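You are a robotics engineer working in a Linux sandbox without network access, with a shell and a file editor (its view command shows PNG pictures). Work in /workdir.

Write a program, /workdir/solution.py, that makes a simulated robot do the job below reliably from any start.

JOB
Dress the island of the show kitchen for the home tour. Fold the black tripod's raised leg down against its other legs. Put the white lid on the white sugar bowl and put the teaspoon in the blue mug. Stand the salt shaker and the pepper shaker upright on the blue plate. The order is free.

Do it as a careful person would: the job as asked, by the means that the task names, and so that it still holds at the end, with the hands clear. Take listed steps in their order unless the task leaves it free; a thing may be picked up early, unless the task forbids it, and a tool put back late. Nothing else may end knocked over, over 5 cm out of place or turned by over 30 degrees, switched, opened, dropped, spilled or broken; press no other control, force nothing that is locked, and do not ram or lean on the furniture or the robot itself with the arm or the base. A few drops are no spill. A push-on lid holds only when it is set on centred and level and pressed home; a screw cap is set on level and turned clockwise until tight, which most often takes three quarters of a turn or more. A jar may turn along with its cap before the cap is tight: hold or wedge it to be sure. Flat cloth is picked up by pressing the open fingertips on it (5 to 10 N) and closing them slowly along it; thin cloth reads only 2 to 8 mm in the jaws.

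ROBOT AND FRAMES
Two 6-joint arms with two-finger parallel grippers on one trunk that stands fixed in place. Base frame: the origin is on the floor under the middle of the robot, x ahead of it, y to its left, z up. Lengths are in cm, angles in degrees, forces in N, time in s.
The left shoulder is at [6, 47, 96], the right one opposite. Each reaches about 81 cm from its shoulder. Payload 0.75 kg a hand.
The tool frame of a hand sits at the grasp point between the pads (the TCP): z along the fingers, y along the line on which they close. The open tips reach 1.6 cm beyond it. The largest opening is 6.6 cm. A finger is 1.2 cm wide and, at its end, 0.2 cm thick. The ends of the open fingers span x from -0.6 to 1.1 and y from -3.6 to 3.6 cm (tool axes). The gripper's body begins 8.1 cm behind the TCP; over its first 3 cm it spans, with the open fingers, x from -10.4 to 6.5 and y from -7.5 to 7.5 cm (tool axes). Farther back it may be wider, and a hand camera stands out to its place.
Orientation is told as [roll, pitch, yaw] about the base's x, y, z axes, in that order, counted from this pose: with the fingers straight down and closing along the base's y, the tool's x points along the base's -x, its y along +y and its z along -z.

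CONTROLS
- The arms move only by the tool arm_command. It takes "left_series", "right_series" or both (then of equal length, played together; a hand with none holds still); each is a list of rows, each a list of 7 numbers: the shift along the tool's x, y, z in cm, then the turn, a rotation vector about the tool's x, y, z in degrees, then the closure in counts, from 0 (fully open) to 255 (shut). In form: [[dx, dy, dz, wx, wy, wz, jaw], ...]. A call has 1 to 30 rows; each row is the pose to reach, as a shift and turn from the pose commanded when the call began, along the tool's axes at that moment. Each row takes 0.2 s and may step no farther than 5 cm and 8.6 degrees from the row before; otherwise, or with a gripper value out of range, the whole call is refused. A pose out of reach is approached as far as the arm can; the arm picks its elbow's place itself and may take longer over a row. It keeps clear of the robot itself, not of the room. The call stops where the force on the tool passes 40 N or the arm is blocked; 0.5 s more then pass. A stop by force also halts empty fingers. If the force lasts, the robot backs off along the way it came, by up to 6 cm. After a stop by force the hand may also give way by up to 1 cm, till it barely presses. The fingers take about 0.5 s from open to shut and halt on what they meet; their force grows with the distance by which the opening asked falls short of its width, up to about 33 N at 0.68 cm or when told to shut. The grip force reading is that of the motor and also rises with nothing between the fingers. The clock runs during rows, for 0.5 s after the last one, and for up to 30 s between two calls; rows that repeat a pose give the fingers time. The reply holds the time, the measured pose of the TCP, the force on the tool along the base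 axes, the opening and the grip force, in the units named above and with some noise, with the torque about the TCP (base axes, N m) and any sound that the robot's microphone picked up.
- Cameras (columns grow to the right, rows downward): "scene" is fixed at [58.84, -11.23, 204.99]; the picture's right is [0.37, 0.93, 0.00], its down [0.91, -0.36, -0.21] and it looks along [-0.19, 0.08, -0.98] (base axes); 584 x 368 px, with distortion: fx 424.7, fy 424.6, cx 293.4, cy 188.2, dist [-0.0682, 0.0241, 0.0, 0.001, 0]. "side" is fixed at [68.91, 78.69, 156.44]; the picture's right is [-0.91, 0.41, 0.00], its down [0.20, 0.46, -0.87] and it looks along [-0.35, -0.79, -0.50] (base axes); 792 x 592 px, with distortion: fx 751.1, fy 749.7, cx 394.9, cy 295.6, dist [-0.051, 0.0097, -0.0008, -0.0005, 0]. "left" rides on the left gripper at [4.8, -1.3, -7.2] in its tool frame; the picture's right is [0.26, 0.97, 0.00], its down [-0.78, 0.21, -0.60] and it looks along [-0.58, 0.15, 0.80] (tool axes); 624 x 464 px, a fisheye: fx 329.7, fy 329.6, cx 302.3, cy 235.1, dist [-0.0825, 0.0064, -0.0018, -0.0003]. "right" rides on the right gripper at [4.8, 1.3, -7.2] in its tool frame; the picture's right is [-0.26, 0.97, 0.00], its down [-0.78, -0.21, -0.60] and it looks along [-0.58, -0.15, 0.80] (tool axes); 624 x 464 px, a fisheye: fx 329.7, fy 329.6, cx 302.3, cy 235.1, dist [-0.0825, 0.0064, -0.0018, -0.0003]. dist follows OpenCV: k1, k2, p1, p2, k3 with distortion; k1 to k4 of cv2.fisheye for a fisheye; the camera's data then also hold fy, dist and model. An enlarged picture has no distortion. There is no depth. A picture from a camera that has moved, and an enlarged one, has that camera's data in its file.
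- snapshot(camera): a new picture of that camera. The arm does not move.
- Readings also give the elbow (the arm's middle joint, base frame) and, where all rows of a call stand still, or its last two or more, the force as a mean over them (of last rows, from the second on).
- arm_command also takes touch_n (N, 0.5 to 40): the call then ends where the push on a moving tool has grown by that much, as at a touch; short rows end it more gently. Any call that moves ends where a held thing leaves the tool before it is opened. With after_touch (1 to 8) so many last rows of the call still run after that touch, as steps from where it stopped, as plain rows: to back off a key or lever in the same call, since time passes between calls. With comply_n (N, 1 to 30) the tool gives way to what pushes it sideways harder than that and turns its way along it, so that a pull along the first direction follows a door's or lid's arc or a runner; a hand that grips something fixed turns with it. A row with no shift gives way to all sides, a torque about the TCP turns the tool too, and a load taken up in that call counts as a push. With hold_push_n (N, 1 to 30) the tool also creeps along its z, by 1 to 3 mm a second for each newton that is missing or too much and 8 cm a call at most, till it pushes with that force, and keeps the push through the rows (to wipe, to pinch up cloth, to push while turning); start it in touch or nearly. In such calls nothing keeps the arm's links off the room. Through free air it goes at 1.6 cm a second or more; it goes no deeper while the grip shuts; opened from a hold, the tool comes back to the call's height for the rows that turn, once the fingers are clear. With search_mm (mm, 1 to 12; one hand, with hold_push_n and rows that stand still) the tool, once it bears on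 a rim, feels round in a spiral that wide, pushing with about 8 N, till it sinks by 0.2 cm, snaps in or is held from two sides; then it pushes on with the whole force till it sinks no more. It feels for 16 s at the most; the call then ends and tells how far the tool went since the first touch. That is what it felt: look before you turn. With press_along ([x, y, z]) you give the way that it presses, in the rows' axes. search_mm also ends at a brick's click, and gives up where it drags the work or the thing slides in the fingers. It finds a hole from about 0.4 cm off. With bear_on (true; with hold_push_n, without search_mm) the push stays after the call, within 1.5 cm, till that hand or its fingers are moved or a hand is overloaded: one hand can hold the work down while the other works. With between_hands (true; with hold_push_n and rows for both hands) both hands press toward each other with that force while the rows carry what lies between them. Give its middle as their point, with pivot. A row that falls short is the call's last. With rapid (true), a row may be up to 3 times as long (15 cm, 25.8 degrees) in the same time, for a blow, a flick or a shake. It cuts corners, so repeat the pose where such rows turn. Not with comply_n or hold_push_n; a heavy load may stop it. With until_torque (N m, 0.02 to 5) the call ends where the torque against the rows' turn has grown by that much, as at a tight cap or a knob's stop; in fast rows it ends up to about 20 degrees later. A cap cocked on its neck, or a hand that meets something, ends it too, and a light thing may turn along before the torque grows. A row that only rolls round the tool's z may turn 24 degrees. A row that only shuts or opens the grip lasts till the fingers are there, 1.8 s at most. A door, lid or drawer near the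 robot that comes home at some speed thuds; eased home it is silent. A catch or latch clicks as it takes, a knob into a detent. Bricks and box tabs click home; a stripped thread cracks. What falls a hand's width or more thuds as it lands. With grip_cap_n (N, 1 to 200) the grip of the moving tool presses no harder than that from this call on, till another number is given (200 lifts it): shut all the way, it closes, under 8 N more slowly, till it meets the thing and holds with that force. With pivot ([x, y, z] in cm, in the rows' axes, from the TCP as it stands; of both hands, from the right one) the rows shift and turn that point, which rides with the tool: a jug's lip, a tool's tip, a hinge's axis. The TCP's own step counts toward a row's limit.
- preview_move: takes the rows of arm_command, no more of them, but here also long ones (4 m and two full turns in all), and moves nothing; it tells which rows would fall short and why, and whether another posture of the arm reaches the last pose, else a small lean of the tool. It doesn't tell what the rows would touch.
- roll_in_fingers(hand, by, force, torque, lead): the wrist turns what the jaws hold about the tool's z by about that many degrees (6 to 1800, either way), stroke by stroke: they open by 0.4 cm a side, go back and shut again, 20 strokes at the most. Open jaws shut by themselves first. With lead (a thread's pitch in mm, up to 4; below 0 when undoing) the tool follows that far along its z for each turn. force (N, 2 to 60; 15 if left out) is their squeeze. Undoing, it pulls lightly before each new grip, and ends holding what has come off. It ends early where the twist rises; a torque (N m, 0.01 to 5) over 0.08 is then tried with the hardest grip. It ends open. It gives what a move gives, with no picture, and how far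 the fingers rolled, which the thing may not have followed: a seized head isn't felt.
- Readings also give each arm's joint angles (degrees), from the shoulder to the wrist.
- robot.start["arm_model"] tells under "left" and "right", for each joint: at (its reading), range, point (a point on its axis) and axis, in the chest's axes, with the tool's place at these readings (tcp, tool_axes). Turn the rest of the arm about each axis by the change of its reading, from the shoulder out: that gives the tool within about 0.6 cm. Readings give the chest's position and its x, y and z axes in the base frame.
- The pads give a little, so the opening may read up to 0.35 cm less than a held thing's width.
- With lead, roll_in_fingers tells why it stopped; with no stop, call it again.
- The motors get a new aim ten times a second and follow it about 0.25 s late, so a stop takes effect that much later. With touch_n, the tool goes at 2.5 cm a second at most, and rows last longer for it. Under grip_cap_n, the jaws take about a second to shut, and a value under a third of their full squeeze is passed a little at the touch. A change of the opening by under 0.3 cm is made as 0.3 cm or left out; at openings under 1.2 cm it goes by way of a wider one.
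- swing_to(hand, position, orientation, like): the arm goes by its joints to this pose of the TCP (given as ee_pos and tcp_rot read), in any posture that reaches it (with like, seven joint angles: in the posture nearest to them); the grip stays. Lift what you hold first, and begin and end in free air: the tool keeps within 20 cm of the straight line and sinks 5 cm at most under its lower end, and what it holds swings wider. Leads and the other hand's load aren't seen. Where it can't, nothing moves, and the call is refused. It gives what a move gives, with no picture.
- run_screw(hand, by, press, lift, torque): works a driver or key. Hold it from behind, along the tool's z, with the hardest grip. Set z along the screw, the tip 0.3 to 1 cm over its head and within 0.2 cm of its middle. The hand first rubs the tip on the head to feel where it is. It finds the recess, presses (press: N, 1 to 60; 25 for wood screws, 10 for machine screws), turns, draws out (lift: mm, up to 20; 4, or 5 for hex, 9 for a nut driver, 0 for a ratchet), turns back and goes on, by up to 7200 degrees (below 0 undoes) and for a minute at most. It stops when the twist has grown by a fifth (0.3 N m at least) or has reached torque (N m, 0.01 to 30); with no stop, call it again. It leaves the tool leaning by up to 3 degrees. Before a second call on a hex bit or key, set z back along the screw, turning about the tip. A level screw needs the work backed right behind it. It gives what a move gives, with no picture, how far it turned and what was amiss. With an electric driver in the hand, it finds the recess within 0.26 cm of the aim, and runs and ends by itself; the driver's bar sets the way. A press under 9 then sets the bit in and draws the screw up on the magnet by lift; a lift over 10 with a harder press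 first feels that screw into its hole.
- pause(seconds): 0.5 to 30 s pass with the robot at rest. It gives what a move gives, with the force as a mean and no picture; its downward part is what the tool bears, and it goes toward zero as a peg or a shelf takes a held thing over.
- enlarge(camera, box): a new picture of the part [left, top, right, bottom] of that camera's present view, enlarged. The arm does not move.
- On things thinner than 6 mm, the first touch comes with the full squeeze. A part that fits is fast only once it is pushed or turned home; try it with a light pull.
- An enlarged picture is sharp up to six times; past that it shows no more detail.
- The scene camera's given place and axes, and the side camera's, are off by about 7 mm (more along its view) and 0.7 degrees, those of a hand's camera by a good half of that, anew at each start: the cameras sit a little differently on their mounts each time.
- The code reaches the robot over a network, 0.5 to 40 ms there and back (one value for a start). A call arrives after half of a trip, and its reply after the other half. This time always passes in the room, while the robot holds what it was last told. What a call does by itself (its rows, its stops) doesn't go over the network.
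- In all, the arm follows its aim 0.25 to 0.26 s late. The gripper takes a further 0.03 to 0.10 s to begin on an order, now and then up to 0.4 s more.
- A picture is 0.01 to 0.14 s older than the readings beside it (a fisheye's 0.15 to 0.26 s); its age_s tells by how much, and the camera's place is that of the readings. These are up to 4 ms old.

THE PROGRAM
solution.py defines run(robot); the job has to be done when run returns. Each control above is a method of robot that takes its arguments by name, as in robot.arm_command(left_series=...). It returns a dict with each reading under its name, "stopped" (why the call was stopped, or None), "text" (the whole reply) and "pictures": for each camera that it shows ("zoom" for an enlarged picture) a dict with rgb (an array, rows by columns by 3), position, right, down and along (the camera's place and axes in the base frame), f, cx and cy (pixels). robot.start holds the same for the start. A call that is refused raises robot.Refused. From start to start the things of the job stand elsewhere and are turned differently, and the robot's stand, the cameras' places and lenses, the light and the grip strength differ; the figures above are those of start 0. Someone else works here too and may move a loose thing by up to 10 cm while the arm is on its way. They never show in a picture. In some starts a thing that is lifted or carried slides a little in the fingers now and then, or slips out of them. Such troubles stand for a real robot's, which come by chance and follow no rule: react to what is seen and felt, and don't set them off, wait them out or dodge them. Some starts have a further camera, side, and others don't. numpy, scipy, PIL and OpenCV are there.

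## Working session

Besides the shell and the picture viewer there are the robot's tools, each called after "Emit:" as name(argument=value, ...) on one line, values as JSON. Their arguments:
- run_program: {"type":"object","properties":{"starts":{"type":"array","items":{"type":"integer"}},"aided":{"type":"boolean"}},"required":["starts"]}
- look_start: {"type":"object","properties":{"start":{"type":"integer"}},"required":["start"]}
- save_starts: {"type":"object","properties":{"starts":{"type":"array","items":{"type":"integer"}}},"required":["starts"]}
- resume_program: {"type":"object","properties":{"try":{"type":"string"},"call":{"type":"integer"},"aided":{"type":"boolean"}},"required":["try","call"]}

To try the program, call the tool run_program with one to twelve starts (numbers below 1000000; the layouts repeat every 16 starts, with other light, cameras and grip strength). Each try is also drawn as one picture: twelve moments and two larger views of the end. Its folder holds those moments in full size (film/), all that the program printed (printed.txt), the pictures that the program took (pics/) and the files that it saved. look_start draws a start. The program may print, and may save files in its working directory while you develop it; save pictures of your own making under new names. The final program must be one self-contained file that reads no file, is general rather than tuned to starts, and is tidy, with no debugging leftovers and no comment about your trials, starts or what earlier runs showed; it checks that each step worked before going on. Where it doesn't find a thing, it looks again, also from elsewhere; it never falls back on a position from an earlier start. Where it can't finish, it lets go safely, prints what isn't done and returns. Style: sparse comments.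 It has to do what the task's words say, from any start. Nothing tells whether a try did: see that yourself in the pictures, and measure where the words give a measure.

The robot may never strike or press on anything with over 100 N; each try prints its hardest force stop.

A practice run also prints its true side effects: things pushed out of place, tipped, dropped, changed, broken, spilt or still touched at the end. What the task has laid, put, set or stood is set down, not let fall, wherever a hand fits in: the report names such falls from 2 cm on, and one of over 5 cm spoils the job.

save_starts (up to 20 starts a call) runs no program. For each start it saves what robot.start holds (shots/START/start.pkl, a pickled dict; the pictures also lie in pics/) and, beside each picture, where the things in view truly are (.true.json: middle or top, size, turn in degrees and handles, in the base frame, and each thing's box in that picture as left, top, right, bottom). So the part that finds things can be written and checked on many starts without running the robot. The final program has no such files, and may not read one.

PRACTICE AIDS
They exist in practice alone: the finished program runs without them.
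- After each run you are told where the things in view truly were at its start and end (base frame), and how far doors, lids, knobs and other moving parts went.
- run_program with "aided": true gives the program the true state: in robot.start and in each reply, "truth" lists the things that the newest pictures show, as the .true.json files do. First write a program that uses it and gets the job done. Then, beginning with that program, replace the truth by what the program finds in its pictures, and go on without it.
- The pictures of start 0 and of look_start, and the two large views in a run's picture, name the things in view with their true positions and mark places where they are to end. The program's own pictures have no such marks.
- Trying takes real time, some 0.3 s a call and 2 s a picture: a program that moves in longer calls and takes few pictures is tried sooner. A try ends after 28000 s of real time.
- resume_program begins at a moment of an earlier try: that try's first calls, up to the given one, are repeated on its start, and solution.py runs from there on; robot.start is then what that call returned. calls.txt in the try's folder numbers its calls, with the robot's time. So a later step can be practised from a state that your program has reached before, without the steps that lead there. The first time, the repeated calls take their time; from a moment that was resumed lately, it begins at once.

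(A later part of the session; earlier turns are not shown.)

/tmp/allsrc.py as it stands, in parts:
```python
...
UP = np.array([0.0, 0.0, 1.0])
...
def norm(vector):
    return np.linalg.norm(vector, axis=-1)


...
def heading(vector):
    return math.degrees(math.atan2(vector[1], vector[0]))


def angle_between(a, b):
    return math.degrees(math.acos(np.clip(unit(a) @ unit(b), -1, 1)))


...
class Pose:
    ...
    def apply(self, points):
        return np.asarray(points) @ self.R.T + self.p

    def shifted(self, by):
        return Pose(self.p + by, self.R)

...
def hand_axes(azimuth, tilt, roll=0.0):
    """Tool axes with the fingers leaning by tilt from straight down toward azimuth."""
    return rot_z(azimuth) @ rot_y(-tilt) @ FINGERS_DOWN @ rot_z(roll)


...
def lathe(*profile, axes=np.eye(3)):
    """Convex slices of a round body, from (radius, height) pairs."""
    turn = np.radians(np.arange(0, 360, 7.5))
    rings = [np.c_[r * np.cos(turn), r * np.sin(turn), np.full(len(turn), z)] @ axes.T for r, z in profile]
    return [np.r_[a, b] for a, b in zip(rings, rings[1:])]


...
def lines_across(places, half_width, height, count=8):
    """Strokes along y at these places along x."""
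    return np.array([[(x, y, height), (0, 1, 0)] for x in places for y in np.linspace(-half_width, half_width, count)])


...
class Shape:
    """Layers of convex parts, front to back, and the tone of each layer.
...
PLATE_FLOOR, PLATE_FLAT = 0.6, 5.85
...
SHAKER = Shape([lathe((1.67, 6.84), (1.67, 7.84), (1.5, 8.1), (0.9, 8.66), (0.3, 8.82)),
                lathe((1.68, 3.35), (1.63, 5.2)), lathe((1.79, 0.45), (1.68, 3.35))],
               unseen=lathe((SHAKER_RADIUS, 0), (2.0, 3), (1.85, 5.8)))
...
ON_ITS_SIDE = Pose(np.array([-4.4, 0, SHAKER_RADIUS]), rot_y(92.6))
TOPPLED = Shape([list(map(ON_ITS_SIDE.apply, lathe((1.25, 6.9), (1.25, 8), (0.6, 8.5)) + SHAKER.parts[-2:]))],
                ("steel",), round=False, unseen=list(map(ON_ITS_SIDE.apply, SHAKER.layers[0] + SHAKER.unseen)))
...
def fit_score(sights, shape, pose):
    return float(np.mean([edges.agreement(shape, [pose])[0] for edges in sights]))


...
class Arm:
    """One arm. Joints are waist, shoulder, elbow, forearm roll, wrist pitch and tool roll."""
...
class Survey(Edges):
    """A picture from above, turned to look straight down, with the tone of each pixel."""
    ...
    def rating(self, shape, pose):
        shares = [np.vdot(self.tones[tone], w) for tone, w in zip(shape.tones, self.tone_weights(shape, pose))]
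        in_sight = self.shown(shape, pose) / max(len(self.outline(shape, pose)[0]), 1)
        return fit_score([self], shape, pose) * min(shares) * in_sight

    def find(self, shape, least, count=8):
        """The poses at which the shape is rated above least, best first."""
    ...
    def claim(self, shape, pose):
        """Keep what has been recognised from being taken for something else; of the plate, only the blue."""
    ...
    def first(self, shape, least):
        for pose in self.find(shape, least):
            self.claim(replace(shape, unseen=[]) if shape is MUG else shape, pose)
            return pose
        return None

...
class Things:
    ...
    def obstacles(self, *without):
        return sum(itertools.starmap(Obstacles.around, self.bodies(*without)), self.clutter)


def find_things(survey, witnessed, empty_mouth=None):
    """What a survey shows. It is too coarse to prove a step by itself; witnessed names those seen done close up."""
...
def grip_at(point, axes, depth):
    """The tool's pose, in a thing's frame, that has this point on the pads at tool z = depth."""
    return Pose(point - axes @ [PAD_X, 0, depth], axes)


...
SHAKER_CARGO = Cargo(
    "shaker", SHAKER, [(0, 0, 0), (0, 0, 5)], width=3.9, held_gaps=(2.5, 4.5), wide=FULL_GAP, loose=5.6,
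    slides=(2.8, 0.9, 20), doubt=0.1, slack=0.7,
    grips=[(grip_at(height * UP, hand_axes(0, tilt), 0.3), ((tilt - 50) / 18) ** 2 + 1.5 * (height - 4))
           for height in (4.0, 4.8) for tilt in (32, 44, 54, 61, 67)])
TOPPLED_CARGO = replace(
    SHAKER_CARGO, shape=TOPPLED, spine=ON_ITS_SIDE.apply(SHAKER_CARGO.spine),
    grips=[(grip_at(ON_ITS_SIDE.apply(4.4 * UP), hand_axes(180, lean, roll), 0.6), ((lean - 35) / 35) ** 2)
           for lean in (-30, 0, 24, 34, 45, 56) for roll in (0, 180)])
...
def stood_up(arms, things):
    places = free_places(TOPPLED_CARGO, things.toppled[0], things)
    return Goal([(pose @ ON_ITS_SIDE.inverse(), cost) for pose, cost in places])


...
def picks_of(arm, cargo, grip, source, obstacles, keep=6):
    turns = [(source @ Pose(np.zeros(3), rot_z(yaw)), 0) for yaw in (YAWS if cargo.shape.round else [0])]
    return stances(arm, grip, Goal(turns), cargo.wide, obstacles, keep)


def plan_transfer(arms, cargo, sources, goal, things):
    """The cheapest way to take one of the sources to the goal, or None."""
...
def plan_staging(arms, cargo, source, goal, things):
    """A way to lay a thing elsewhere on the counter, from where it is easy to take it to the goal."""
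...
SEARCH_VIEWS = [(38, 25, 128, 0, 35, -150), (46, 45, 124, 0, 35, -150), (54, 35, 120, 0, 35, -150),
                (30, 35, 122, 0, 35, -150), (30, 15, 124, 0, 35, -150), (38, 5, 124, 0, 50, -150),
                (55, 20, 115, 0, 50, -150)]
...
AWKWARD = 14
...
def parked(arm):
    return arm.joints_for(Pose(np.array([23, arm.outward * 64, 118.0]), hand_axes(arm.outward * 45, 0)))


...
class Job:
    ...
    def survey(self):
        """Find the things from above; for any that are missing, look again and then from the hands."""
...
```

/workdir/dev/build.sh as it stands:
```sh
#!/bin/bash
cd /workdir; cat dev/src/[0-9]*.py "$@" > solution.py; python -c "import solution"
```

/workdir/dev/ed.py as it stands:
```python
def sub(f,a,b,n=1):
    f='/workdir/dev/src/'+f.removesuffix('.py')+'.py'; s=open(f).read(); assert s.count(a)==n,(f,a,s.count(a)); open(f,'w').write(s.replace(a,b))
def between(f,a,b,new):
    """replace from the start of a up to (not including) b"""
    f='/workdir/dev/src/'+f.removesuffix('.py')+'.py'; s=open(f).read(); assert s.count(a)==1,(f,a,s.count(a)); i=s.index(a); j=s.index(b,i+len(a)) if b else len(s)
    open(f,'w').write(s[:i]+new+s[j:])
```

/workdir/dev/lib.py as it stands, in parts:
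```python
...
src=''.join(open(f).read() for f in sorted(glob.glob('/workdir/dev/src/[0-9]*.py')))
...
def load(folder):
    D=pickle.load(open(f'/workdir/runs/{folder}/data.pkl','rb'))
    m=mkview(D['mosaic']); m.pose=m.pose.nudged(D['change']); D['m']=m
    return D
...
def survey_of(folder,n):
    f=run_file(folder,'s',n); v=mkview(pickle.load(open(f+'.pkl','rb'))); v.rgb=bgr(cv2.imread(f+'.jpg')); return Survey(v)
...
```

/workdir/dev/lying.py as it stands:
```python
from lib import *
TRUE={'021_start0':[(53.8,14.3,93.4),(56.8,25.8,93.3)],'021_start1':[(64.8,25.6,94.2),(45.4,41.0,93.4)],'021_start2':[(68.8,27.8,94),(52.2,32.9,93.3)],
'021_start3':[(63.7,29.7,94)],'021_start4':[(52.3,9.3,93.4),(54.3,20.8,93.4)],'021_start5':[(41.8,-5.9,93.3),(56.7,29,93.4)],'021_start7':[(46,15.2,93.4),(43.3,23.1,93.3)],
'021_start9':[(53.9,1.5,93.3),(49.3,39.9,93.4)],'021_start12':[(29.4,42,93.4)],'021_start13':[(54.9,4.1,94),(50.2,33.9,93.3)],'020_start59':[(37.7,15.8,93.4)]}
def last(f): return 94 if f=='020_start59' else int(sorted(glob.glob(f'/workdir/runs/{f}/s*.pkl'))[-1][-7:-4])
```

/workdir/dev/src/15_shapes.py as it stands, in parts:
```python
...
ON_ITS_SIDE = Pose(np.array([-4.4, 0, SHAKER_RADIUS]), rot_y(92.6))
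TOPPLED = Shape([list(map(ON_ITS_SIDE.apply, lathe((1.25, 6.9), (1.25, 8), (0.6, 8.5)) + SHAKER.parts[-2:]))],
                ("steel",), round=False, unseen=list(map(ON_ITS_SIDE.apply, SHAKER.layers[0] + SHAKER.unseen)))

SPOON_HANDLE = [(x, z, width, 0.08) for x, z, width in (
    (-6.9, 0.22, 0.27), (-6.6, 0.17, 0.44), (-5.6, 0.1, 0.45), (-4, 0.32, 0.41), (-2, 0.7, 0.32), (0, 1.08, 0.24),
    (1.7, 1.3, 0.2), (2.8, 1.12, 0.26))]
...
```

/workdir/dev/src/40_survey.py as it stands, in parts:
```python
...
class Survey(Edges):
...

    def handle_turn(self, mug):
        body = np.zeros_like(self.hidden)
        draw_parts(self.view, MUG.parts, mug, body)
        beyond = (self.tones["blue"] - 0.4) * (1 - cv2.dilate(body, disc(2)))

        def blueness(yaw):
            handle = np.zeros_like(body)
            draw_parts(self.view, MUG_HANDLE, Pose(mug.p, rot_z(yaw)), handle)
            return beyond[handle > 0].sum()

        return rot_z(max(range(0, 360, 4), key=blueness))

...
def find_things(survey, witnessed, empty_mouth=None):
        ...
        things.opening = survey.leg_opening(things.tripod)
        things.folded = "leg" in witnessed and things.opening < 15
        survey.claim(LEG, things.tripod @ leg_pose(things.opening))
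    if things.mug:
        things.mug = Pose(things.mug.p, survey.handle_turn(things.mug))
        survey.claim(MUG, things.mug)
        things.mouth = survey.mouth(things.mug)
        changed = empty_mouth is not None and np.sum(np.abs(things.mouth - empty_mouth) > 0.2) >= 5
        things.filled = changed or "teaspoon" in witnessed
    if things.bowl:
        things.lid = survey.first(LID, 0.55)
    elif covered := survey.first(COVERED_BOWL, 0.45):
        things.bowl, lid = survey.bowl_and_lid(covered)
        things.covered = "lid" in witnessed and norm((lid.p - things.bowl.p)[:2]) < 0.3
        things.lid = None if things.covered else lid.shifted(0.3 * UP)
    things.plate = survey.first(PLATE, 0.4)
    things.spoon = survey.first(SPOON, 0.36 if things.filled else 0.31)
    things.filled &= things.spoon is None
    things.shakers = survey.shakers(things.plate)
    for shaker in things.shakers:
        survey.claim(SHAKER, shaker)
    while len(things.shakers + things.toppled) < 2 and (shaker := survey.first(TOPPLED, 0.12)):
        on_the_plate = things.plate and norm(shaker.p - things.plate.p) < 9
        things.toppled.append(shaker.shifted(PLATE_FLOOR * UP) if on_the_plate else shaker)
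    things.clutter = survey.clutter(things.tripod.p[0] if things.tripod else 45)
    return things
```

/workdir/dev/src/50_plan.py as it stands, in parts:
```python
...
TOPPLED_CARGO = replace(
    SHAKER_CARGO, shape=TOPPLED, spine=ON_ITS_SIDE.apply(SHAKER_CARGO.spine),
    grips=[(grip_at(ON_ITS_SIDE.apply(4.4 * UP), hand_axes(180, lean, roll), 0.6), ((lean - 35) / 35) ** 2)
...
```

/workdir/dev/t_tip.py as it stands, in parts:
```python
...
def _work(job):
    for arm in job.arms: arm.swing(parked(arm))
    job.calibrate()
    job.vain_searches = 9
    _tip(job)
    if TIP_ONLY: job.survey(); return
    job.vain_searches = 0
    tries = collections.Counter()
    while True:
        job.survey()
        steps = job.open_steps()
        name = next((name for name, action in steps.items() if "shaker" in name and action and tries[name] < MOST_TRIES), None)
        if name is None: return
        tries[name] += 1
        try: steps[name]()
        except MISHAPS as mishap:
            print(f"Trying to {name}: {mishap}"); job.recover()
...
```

```bash
cd /workdir/dev; python - <<'E'
from ed import *
between('15_shapes','TOPPLED = Shape(','\nSPOON_HANDLE =','''TOPPLED = Shape([[ON_ITS_SIDE.apply(part) for part in layer]
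                 for layer in [lathe((1.4, 6.9), (1.4, 7.9), (0.9, 8.3)), *SHAKER.layers[1:]]],
                ("chrome",), round=False, unseen=list(map(ON_ITS_SIDE.apply, SHAKER.layers[0] + SHAKER.unseen)))
FLANKS = np.array([[(x, y, 2.0), (1, 0, 0)] for x in np.linspace(-3.8, 0.7, 20) for y in (-1.72, 1.72)])
TOPPLED_FROM_ABOVE = replace(TOPPLED, sheen=np.r_[FLANKS, lines_across((-3.95, 0.8), 1.5, 3.0, 14)])
''')
sub('40_survey','survey.first(TOPPLED, 0.12)','survey.first(TOPPLED_FROM_ABOVE, 0.25)')
E
cat > t_top2.py <<'E'
from lying import *
import time
S0=Survey.first
for f,ps in list(TRUE.items())[int(sys.argv[1])::2]:
    S=survey_of(f,last(f))
    Survey.first=lambda s,sh,l: None if sh is TOPPLED_FROM_ABOVE else S0(s,sh,l)
    th=find_things(S,{'leg','lid','teaspoon'} if '59' in f else set()); t=time.time()
    out=[]
    for k in range(len(ps)+1):
        p=S.find(TOPPLED_FROM_ABOVE,0.0)[0]
        d=min(norm(p.p[:2]-q[:2]) for q in np.array(ps))
        out.append((S.rating(TOPPLED_FROM_ABOVE,p),fit_score([S],TOPPLED_FROM_ABOVE,p),d,heading(p.R[:,0]),p.p[:2]))
        S.claim(TOPPLED,p)
    print(f,round(time.time()-t),' | '.join('%s%.2f e%.2f d%.1f yaw %d'%('*' if d<1.5 else '',r,s,d,k)+(str(p.round()) if d>1.5 else '') for r,s,d,k,p in out),flush=True)
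E
python t_top2.py 0 > /tmp/o0 & python t_top2.py 1 > /tmp/o1; wait; cat /tmp/o0 /tmp/o1
```

```text
021_start0 10 *0.47 e0.74 d0.3 yaw -85 | *0.36 e0.51 d0.1 yaw 0 | 0.11 e0.38 d34.3 yaw -87[ 32. -12.]
021_start2 8 *0.56 e0.72 d0.6 yaw -143 | *0.30 e0.56 d1.1 yaw 5 | 0.11 e0.24 d98.8 yaw -127[ 86. -69.]
021_start4 10 *0.63 e0.86 d0.6 yaw 174 | *0.42 e0.62 d0.6 yaw 56 | 0.20 e0.34 d57.7 yaw -80[ 87. -37.]
021_start7 11 *0.55 e0.78 d0.3 yaw -75 | *0.39 e0.49 d0.2 yaw 172 | 0.07 e0.32 d52.3 yaw -82[ 81. -24.]
021_start12 5 *0.29 e0.64 d0.2 yaw 125 | 0.14 e0.30 d72.9 yaw 77[ 76. -14.]
020_start59 8 *0.32 e0.49 d0.1 yaw -51 | 0.09 e0.36 d94.0 yaw -84[ 93. -61.]
021_start1 9 *0.51 e0.66 d0.5 yaw -141 | *0.27 e0.43 d0.9 yaw -60 | 0.13 e0.28 d97.2 yaw -108[ 76. -71.]
021_start3 6 *0.40 e0.67 d0.3 yaw 116 | 0.17 e0.33 d42.4 yaw -96[22. 22.]
021_start5 11 *0.56 e0.80 d0.1 yaw -154 | *0.27 e0.56 d0.1 yaw -17 | 0.24 e0.31 d65.7 yaw -95[ 56. -70.]
021_start9 9 *0.54 e0.78 d0.2 yaw -7 | *0.28 e0.46 d0.3 yaw 44 | 0.17 e0.21 d69.4 yaw 1[ 57. -68.]
021_start13 12 *0.45 e0.62 d0.5 yaw -178 | *0.30 e0.67 d0.8 yaw 89 | 0.12 e0.22 d75.0 yaw -116[ 57. -71.]
```

```bash
cd /workdir/dev; python - <<'E'
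from ed import *
between('40_survey','    while len(things.shakers + things.toppled) < 2','    things.clutter =','''    while len(things.shakers + things.toppled) < 2 and (shaker := survey.toppled(things.plate)):
        things.toppled.append(shaker)
''')
sub('40_survey','''    def handle_turn(self, mug):''','''    def toppled(self, plate):
        """A shaker that lies on its side, on the counter or on the plate."""
        pose = self.first(TOPPLED_FROM_ABOVE, 0.18)
        if pose is None or fit_score([self], TOPPLED_FROM_ABOVE, pose) < 0.37:
            return None
        return pose.shifted(PLATE_FLOOR * UP) if plate and norm(pose.p - plate.p) < 8 else pose

    def handle_turn(self, mug):''')
sub('50_plan','spine=ON_ITS_SIDE.apply(SHAKER_CARGO.spine),','spine=ON_ITS_SIDE.apply(SHAKER_CARGO.spine), wide=5.4,')
E
cat > t_top3.py <<'E'
from lying import *
import os
for f in list(TRUE)[int(sys.argv[1])::2]:
    th=find_things(survey_of(f,last(f)),{'leg','lid','teaspoon'} if '59' in f else set())
    pickle.dump(th,open(f'/tmp/th_{f}.pkl','wb')); print(f,len(th.toppled),len(th.shakers))
E
cat > t_top4.py <<'E'
from lying import *
import time
def setup(f):
    class St: start=pickle.load(open(f'/workdir/shots/{int(f.split("start")[1])%16}/start.pkl','rb'))
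    arms=[Arm(St,s) for s in ('left','right')]
    for a,c in zip(arms,pickle.load(open(f'/workdir/runs/{f}/cal.pkl','rb'))): a.calibration=c; a.read=parked(a)
    return arms,pickle.load(open(f'/tmp/th_{f}.pkl','rb'))
if __name__=='__main__':
  for f in list(TRUE)[int(sys.argv[1])::2]:
    arms,th=setup(f)
    for k in range(len(th.toppled)):
        th.toppled=th.toppled[::-1]; src=th.toppled[0]
        t=time.time(); g=stood_up(arms,th); pl=plan_transfer(arms,TOPPLED_CARGO,[src],g,th)
        npk=sum(len(picks_of(a,TOPPLED_CARGO,gr,src,th.obstacles(src))) for a in arms for gr,c in TOPPLED_CARGO.grips)
        out=pl and (pl.arm.side,float(round(pl.cost,1)),round(angle_between((pl.source@pl.grip).R[:,2],-UP)),(pl.place.thing@ON_ITS_SIDE).p)
        st=None
        if pl is None or pl.cost>AWKWARD:
            st=plan_staging(arms,TOPPLED_CARGO,src,g,th); st=st and (st.arm.side,float(round(st.cost,1)),st.place.thing.p,round(heading(st.place.thing.R[:,0])))
        print(f,src.p,round(heading(src.R[:,0])),'places',len(g.places),'picks',npk,out,st,round(time.time()-t),flush=True)
E
python t_top3.py 0 & python t_top3.py 1; wait; python t_top4.py 0 > /tmp/o0 & python t_top4.py 1 > /tmp/o1; wait; cat /tmp/o0 /tmp/o1
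```

```text
021_start1 2 0
021_start3 1 0
021_start5 2 0
021_start9 2 0
021_start13 2 0
021_start0 2 0
021_start2 2 0
021_start4 2 0
021_start7 2 0
021_start12 1 1
020_start59 1 1
021_start0 [53.85 14.37 91.5 ] 0 places 74 picks 2 None ('left', 5.7, array([46.85, 26.37, 91.7 ]), 90) 5
021_start0 [56.86 26.1  91.5 ] -86 places 282 picks 2 None ('left', 4.3, array([49.86, 26.1 , 91.7 ]), -116) 12
021_start2 [68.99 28.86 92.1 ] 6 places 150 picks 2 None ('left', 13.1, array([54.99, 44.86, 91.7 ]), 96) 5
021_start2 [52.03 33.49 91.5 ] -144 places 200 picks 9 ('left', 0.9, 34, array([52.03, 33.49, 91.7 ])) None 5
021_start4 [52.38  9.85 91.5 ] 56 places 33 picks 0 None None 2
021_start4 [54.32 21.38 91.5 ] 175 places 145 picks 8 ('left', 0.7, 34, array([54.32, 21.38, 91.7 ])) None 3
021_start7 [46.06 15.04 91.5 ] 172 places 35 picks 0 None None 2
021_start7 [43.28 22.75 91.5 ] -75 places 59 picks 7 ('left', 1.5, 24, array([47.28, 26.75, 91.7 ])) None 2
021_start12 [29.21 42.15 91.5 ] 126 places 140 picks 9 ('left', 1.9, 45, array([33.21, 50.15, 91.7 ])) None 4
020_start59 [37.8  15.79 91.5 ] -52 places 138 picks 4 ('left', 9.1, 24, array([41.8 , 15.79, 91.7 ])) None 1
021_start1 [65.66 25.85 92.1 ] -61 places 127 picks 2 None ('left', 24.6, array([51.66, 17.85, 91.7 ]), 59) 4
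021_start1 [45.82 41.18 91.5 ] -141 places 338 picks 11 ('left', 0.7, 34, array([45.82, 41.18, 91.7 ])) None 8
021_start3 [63.97 29.66 92.1 ] 116 places 119 picks 7 ('left', 4.1, 45, array([49.97, 33.66, 91.7 ])) None 2
021_start5 [41.8  -6.03 91.5 ] -17 places 151 picks 0 None None 9
021_start5 [56.77 28.92 91.5 ] -154 places 298 picks 0 None None 15
021_start9 [53.99  1.23 91.5 ] 44 places 164 picks 0 None None 7
021_start9 [49.3  39.68 91.5 ] -7 places 142 picks 3 ('left', 7.5, 24, array([49.3 , 39.68, 91.7 ])) None 2
021_start13 [50.94 34.09 91.5 ] 89 places 384 picks 11 ('left', 0.8, 34, array([50.94, 34.09, 91.7 ])) None 6
021_start13 [55.4   4.28 92.1 ] -178 places 91 picks 1 ('left', 6.0, 56, array([41.4 ,  4.28, 91.7 ])) None 1
```

```bash
cd /workdir/dev; python - <<'E'
from ed import *
between('50_plan','    grips=[(grip_at(ON_ITS_SIDE.apply(4.4','\n\n@dataclass\nclass Goal','''    grips=[(grip_at(ON_ITS_SIDE.apply(height * UP), hand_axes(180, lean, roll), 0.7), ((lean - 35) / 35) ** 2 + cost)
           for height, cost in ((4.2, 0), (1.5, 4), (7.3, 3)) for lean in (-30, 0, 24, 38, 54) for roll in (0, 180)])
''')
E
python t_top4.py 0 > /tmp/o0 & python t_top4.py 1 > /tmp/o1; wait; cat /tmp/o0 /tmp/o1
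```

```text
021_start0 [53.85 14.37 91.5 ] 0 places 74 picks 6 None ('left', 5.7, array([46.85, 26.37, 91.7 ]), 90) 11
021_start0 [56.86 26.1  91.5 ] -86 places 282 picks 8 None ('left', 4.4, array([49.86, 30.1 , 91.7 ]), -116) 30
021_start2 [68.99 28.86 92.1 ] 6 places 150 picks 4 None ('left', 12.1, array([54.99, 44.86, 91.7 ]), 96) 9
021_start2 [52.03 33.49 91.5 ] -144 places 200 picks 23 ('left', 0.9, 38, array([52.03, 33.49, 91.7 ])) None 12
021_start4 [52.38  9.85 91.5 ] 56 places 33 picks 0 None None 5
021_start4 [54.32 21.38 91.5 ] 175 places 145 picks 15 ('left', 0.7, 38, array([54.32, 21.38, 91.7 ])) None 4
021_start7 [46.06 15.04 91.5 ] 172 places 35 picks 5 None ('left', 9.0, array([55.06, 15.04, 91.7 ]), 112) 7
021_start7 [43.28 22.75 91.5 ] -75 places 59 picks 16 ('left', 1.4, 24, array([47.28, 26.75, 91.7 ])) None 4
021_start12 [29.21 42.15 91.5 ] 126 places 140 picks 14 ('left', 1.8, 38, array([33.21, 50.15, 91.7 ])) None 7
020_start59 [37.8  15.79 91.5 ] -52 places 138 picks 11 ('left', 6.7, 0, array([41.8 , 15.79, 91.7 ])) None 3
021_start1 [65.66 25.85 92.1 ] -61 places 127 picks 4 None None 8
021_start1 [45.82 41.18 91.5 ] -141 places 338 picks 27 ('left', 0.7, 38, array([45.82, 41.18, 91.7 ])) None 19
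021_start3 [63.97 29.66 92.1 ] 116 places 119 picks 12 ('left', 3.8, 38, array([72.97, 41.66, 91.7 ])) None 3
021_start5 [41.8  -6.03 91.5 ] -17 places 151 picks 0 None None 20
021_start5 [56.77 28.92 91.5 ] -154 places 298 picks 0 None None 27
021_start9 [53.99  1.23 91.5 ] 44 places 164 picks 0 None None 14
021_start9 [49.3  39.68 91.5 ] -7 places 142 picks 6 ('left', 6.7, 24, array([49.3 , 39.68, 91.7 ])) None 3
021_start13 [50.94 34.09 91.5 ] 89 places 384 picks 27 ('left', 0.8, 38, array([50.94, 34.09, 91.7 ])) None 16
021_start13 [55.4   4.28 92.1 ] -178 places 91 picks 1 ('left', 5.7, 54, array([41.4 ,  4.28, 91.7 ])) None 1
```

```bash
cd /workdir/dev; python - <<'E'
from ed import *
between('50_plan','    grips=[(grip_at(ON_ITS_SIDE.apply(height','\n\n@dataclass\nclass Goal','''    grips=[(grip_at(ON_ITS_SIDE.apply(4.2 * UP), hand_axes(180, lean, roll), 0.6), ((lean - 35) / 35) ** 2)
           for lean in (-45, -25, 0, 24, 34, 45, 56) for roll in (0, 180)])
''')
s=open('t_tip.py').read().replace('if "shaker" in name and','if ("shaker" in name or "leg" in name) and'); open('t_tip.py','w').write(s)
open('t_tipall.py','w').write('TIP_ONLY = False\nSEARCH_VIEWS = SEARCH_VIEWS[:1]\n')
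E
python t_top4.py 0 > /tmp/o0 & python t_top4.py 1 > /tmp/o1; wait; cat /tmp/o0 /tmp/o1; cd ..; dev/build.sh dev/t_log.py dev/t_tip.py dev/t_tipall.py
```

```text
021_start0 [53.85 14.37 91.5 ] 0 places 74 picks 4 None ('left', 5.1, array([46.85, 26.37, 91.7 ]), 90) 5
021_start0 [56.86 26.1  91.5 ] -86 places 282 picks 4 None ('left', 3.8, array([49.86, 26.1 , 91.7 ]), -116) 12
021_start2 [68.99 28.86 92.1 ] 6 places 150 picks 2 None ('left', 12.5, array([54.99, 44.86, 91.7 ]), -84) 4
021_start2 [52.03 33.49 91.5 ] -144 places 200 picks 11 ('left', 0.9, 34, array([52.03, 33.49, 91.7 ])) None 5
021_start4 [52.38  9.85 91.5 ] 56 places 33 picks 0 None None 2
021_start4 [54.32 21.38 91.5 ] 175 places 145 picks 8 ('left', 0.7, 34, array([54.32, 21.38, 91.7 ])) None 3
021_start7 [46.06 15.04 91.5 ] 172 places 35 picks 0 None None 2
021_start7 [43.28 22.75 91.5 ] -75 places 59 picks 9 ('left', 1.4, 24, array([47.28, 26.75, 91.7 ])) None 2
021_start12 [29.21 42.15 91.5 ] 126 places 140 picks 9 ('left', 1.9, 45, array([33.21, 50.15, 91.7 ])) None 5
020_start59 [37.8  15.79 91.5 ] -52 places 138 picks 4 ('left', 8.3, 24, array([41.8 , 15.79, 91.7 ])) None 2
021_start1 [65.66 25.85 92.1 ] -61 places 127 picks 2 None None 3
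021_start1 [45.82 41.18 91.5 ] -141 places 338 picks 13 ('left', 0.7, 34, array([45.82, 41.18, 91.7 ])) None 6
021_start3 [63.97 29.66 92.1 ] 116 places 119 picks 7 ('left', 4.1, 45, array([49.97, 33.66, 91.7 ])) None 2
021_start5 [41.8  -6.03 91.5 ] -17 places 151 picks 0 None None 6
021_start5 [56.77 28.92 91.5 ] -154 places 298 picks 0 None None 11
021_start9 [53.99  1.23 91.5 ] 44 places 164 picks 0 None None 5
021_start9 [49.3  39.68 91.5 ] -7 places 142 picks 3 ('left', 6.6, 24, array([49.3 , 39.68, 91.7 ])) None 2
021_start13 [50.94 34.09 91.5 ] 89 places 384 picks 13 ('left', 0.8, 34, array([50.94, 34.09, 91.7 ])) None 6
021_start13 [55.4   4.28 92.1 ] -178 places 91 picks 3 ('left', 5.7, 56, array([41.4 ,  4.28, 91.7 ])) None 1
```

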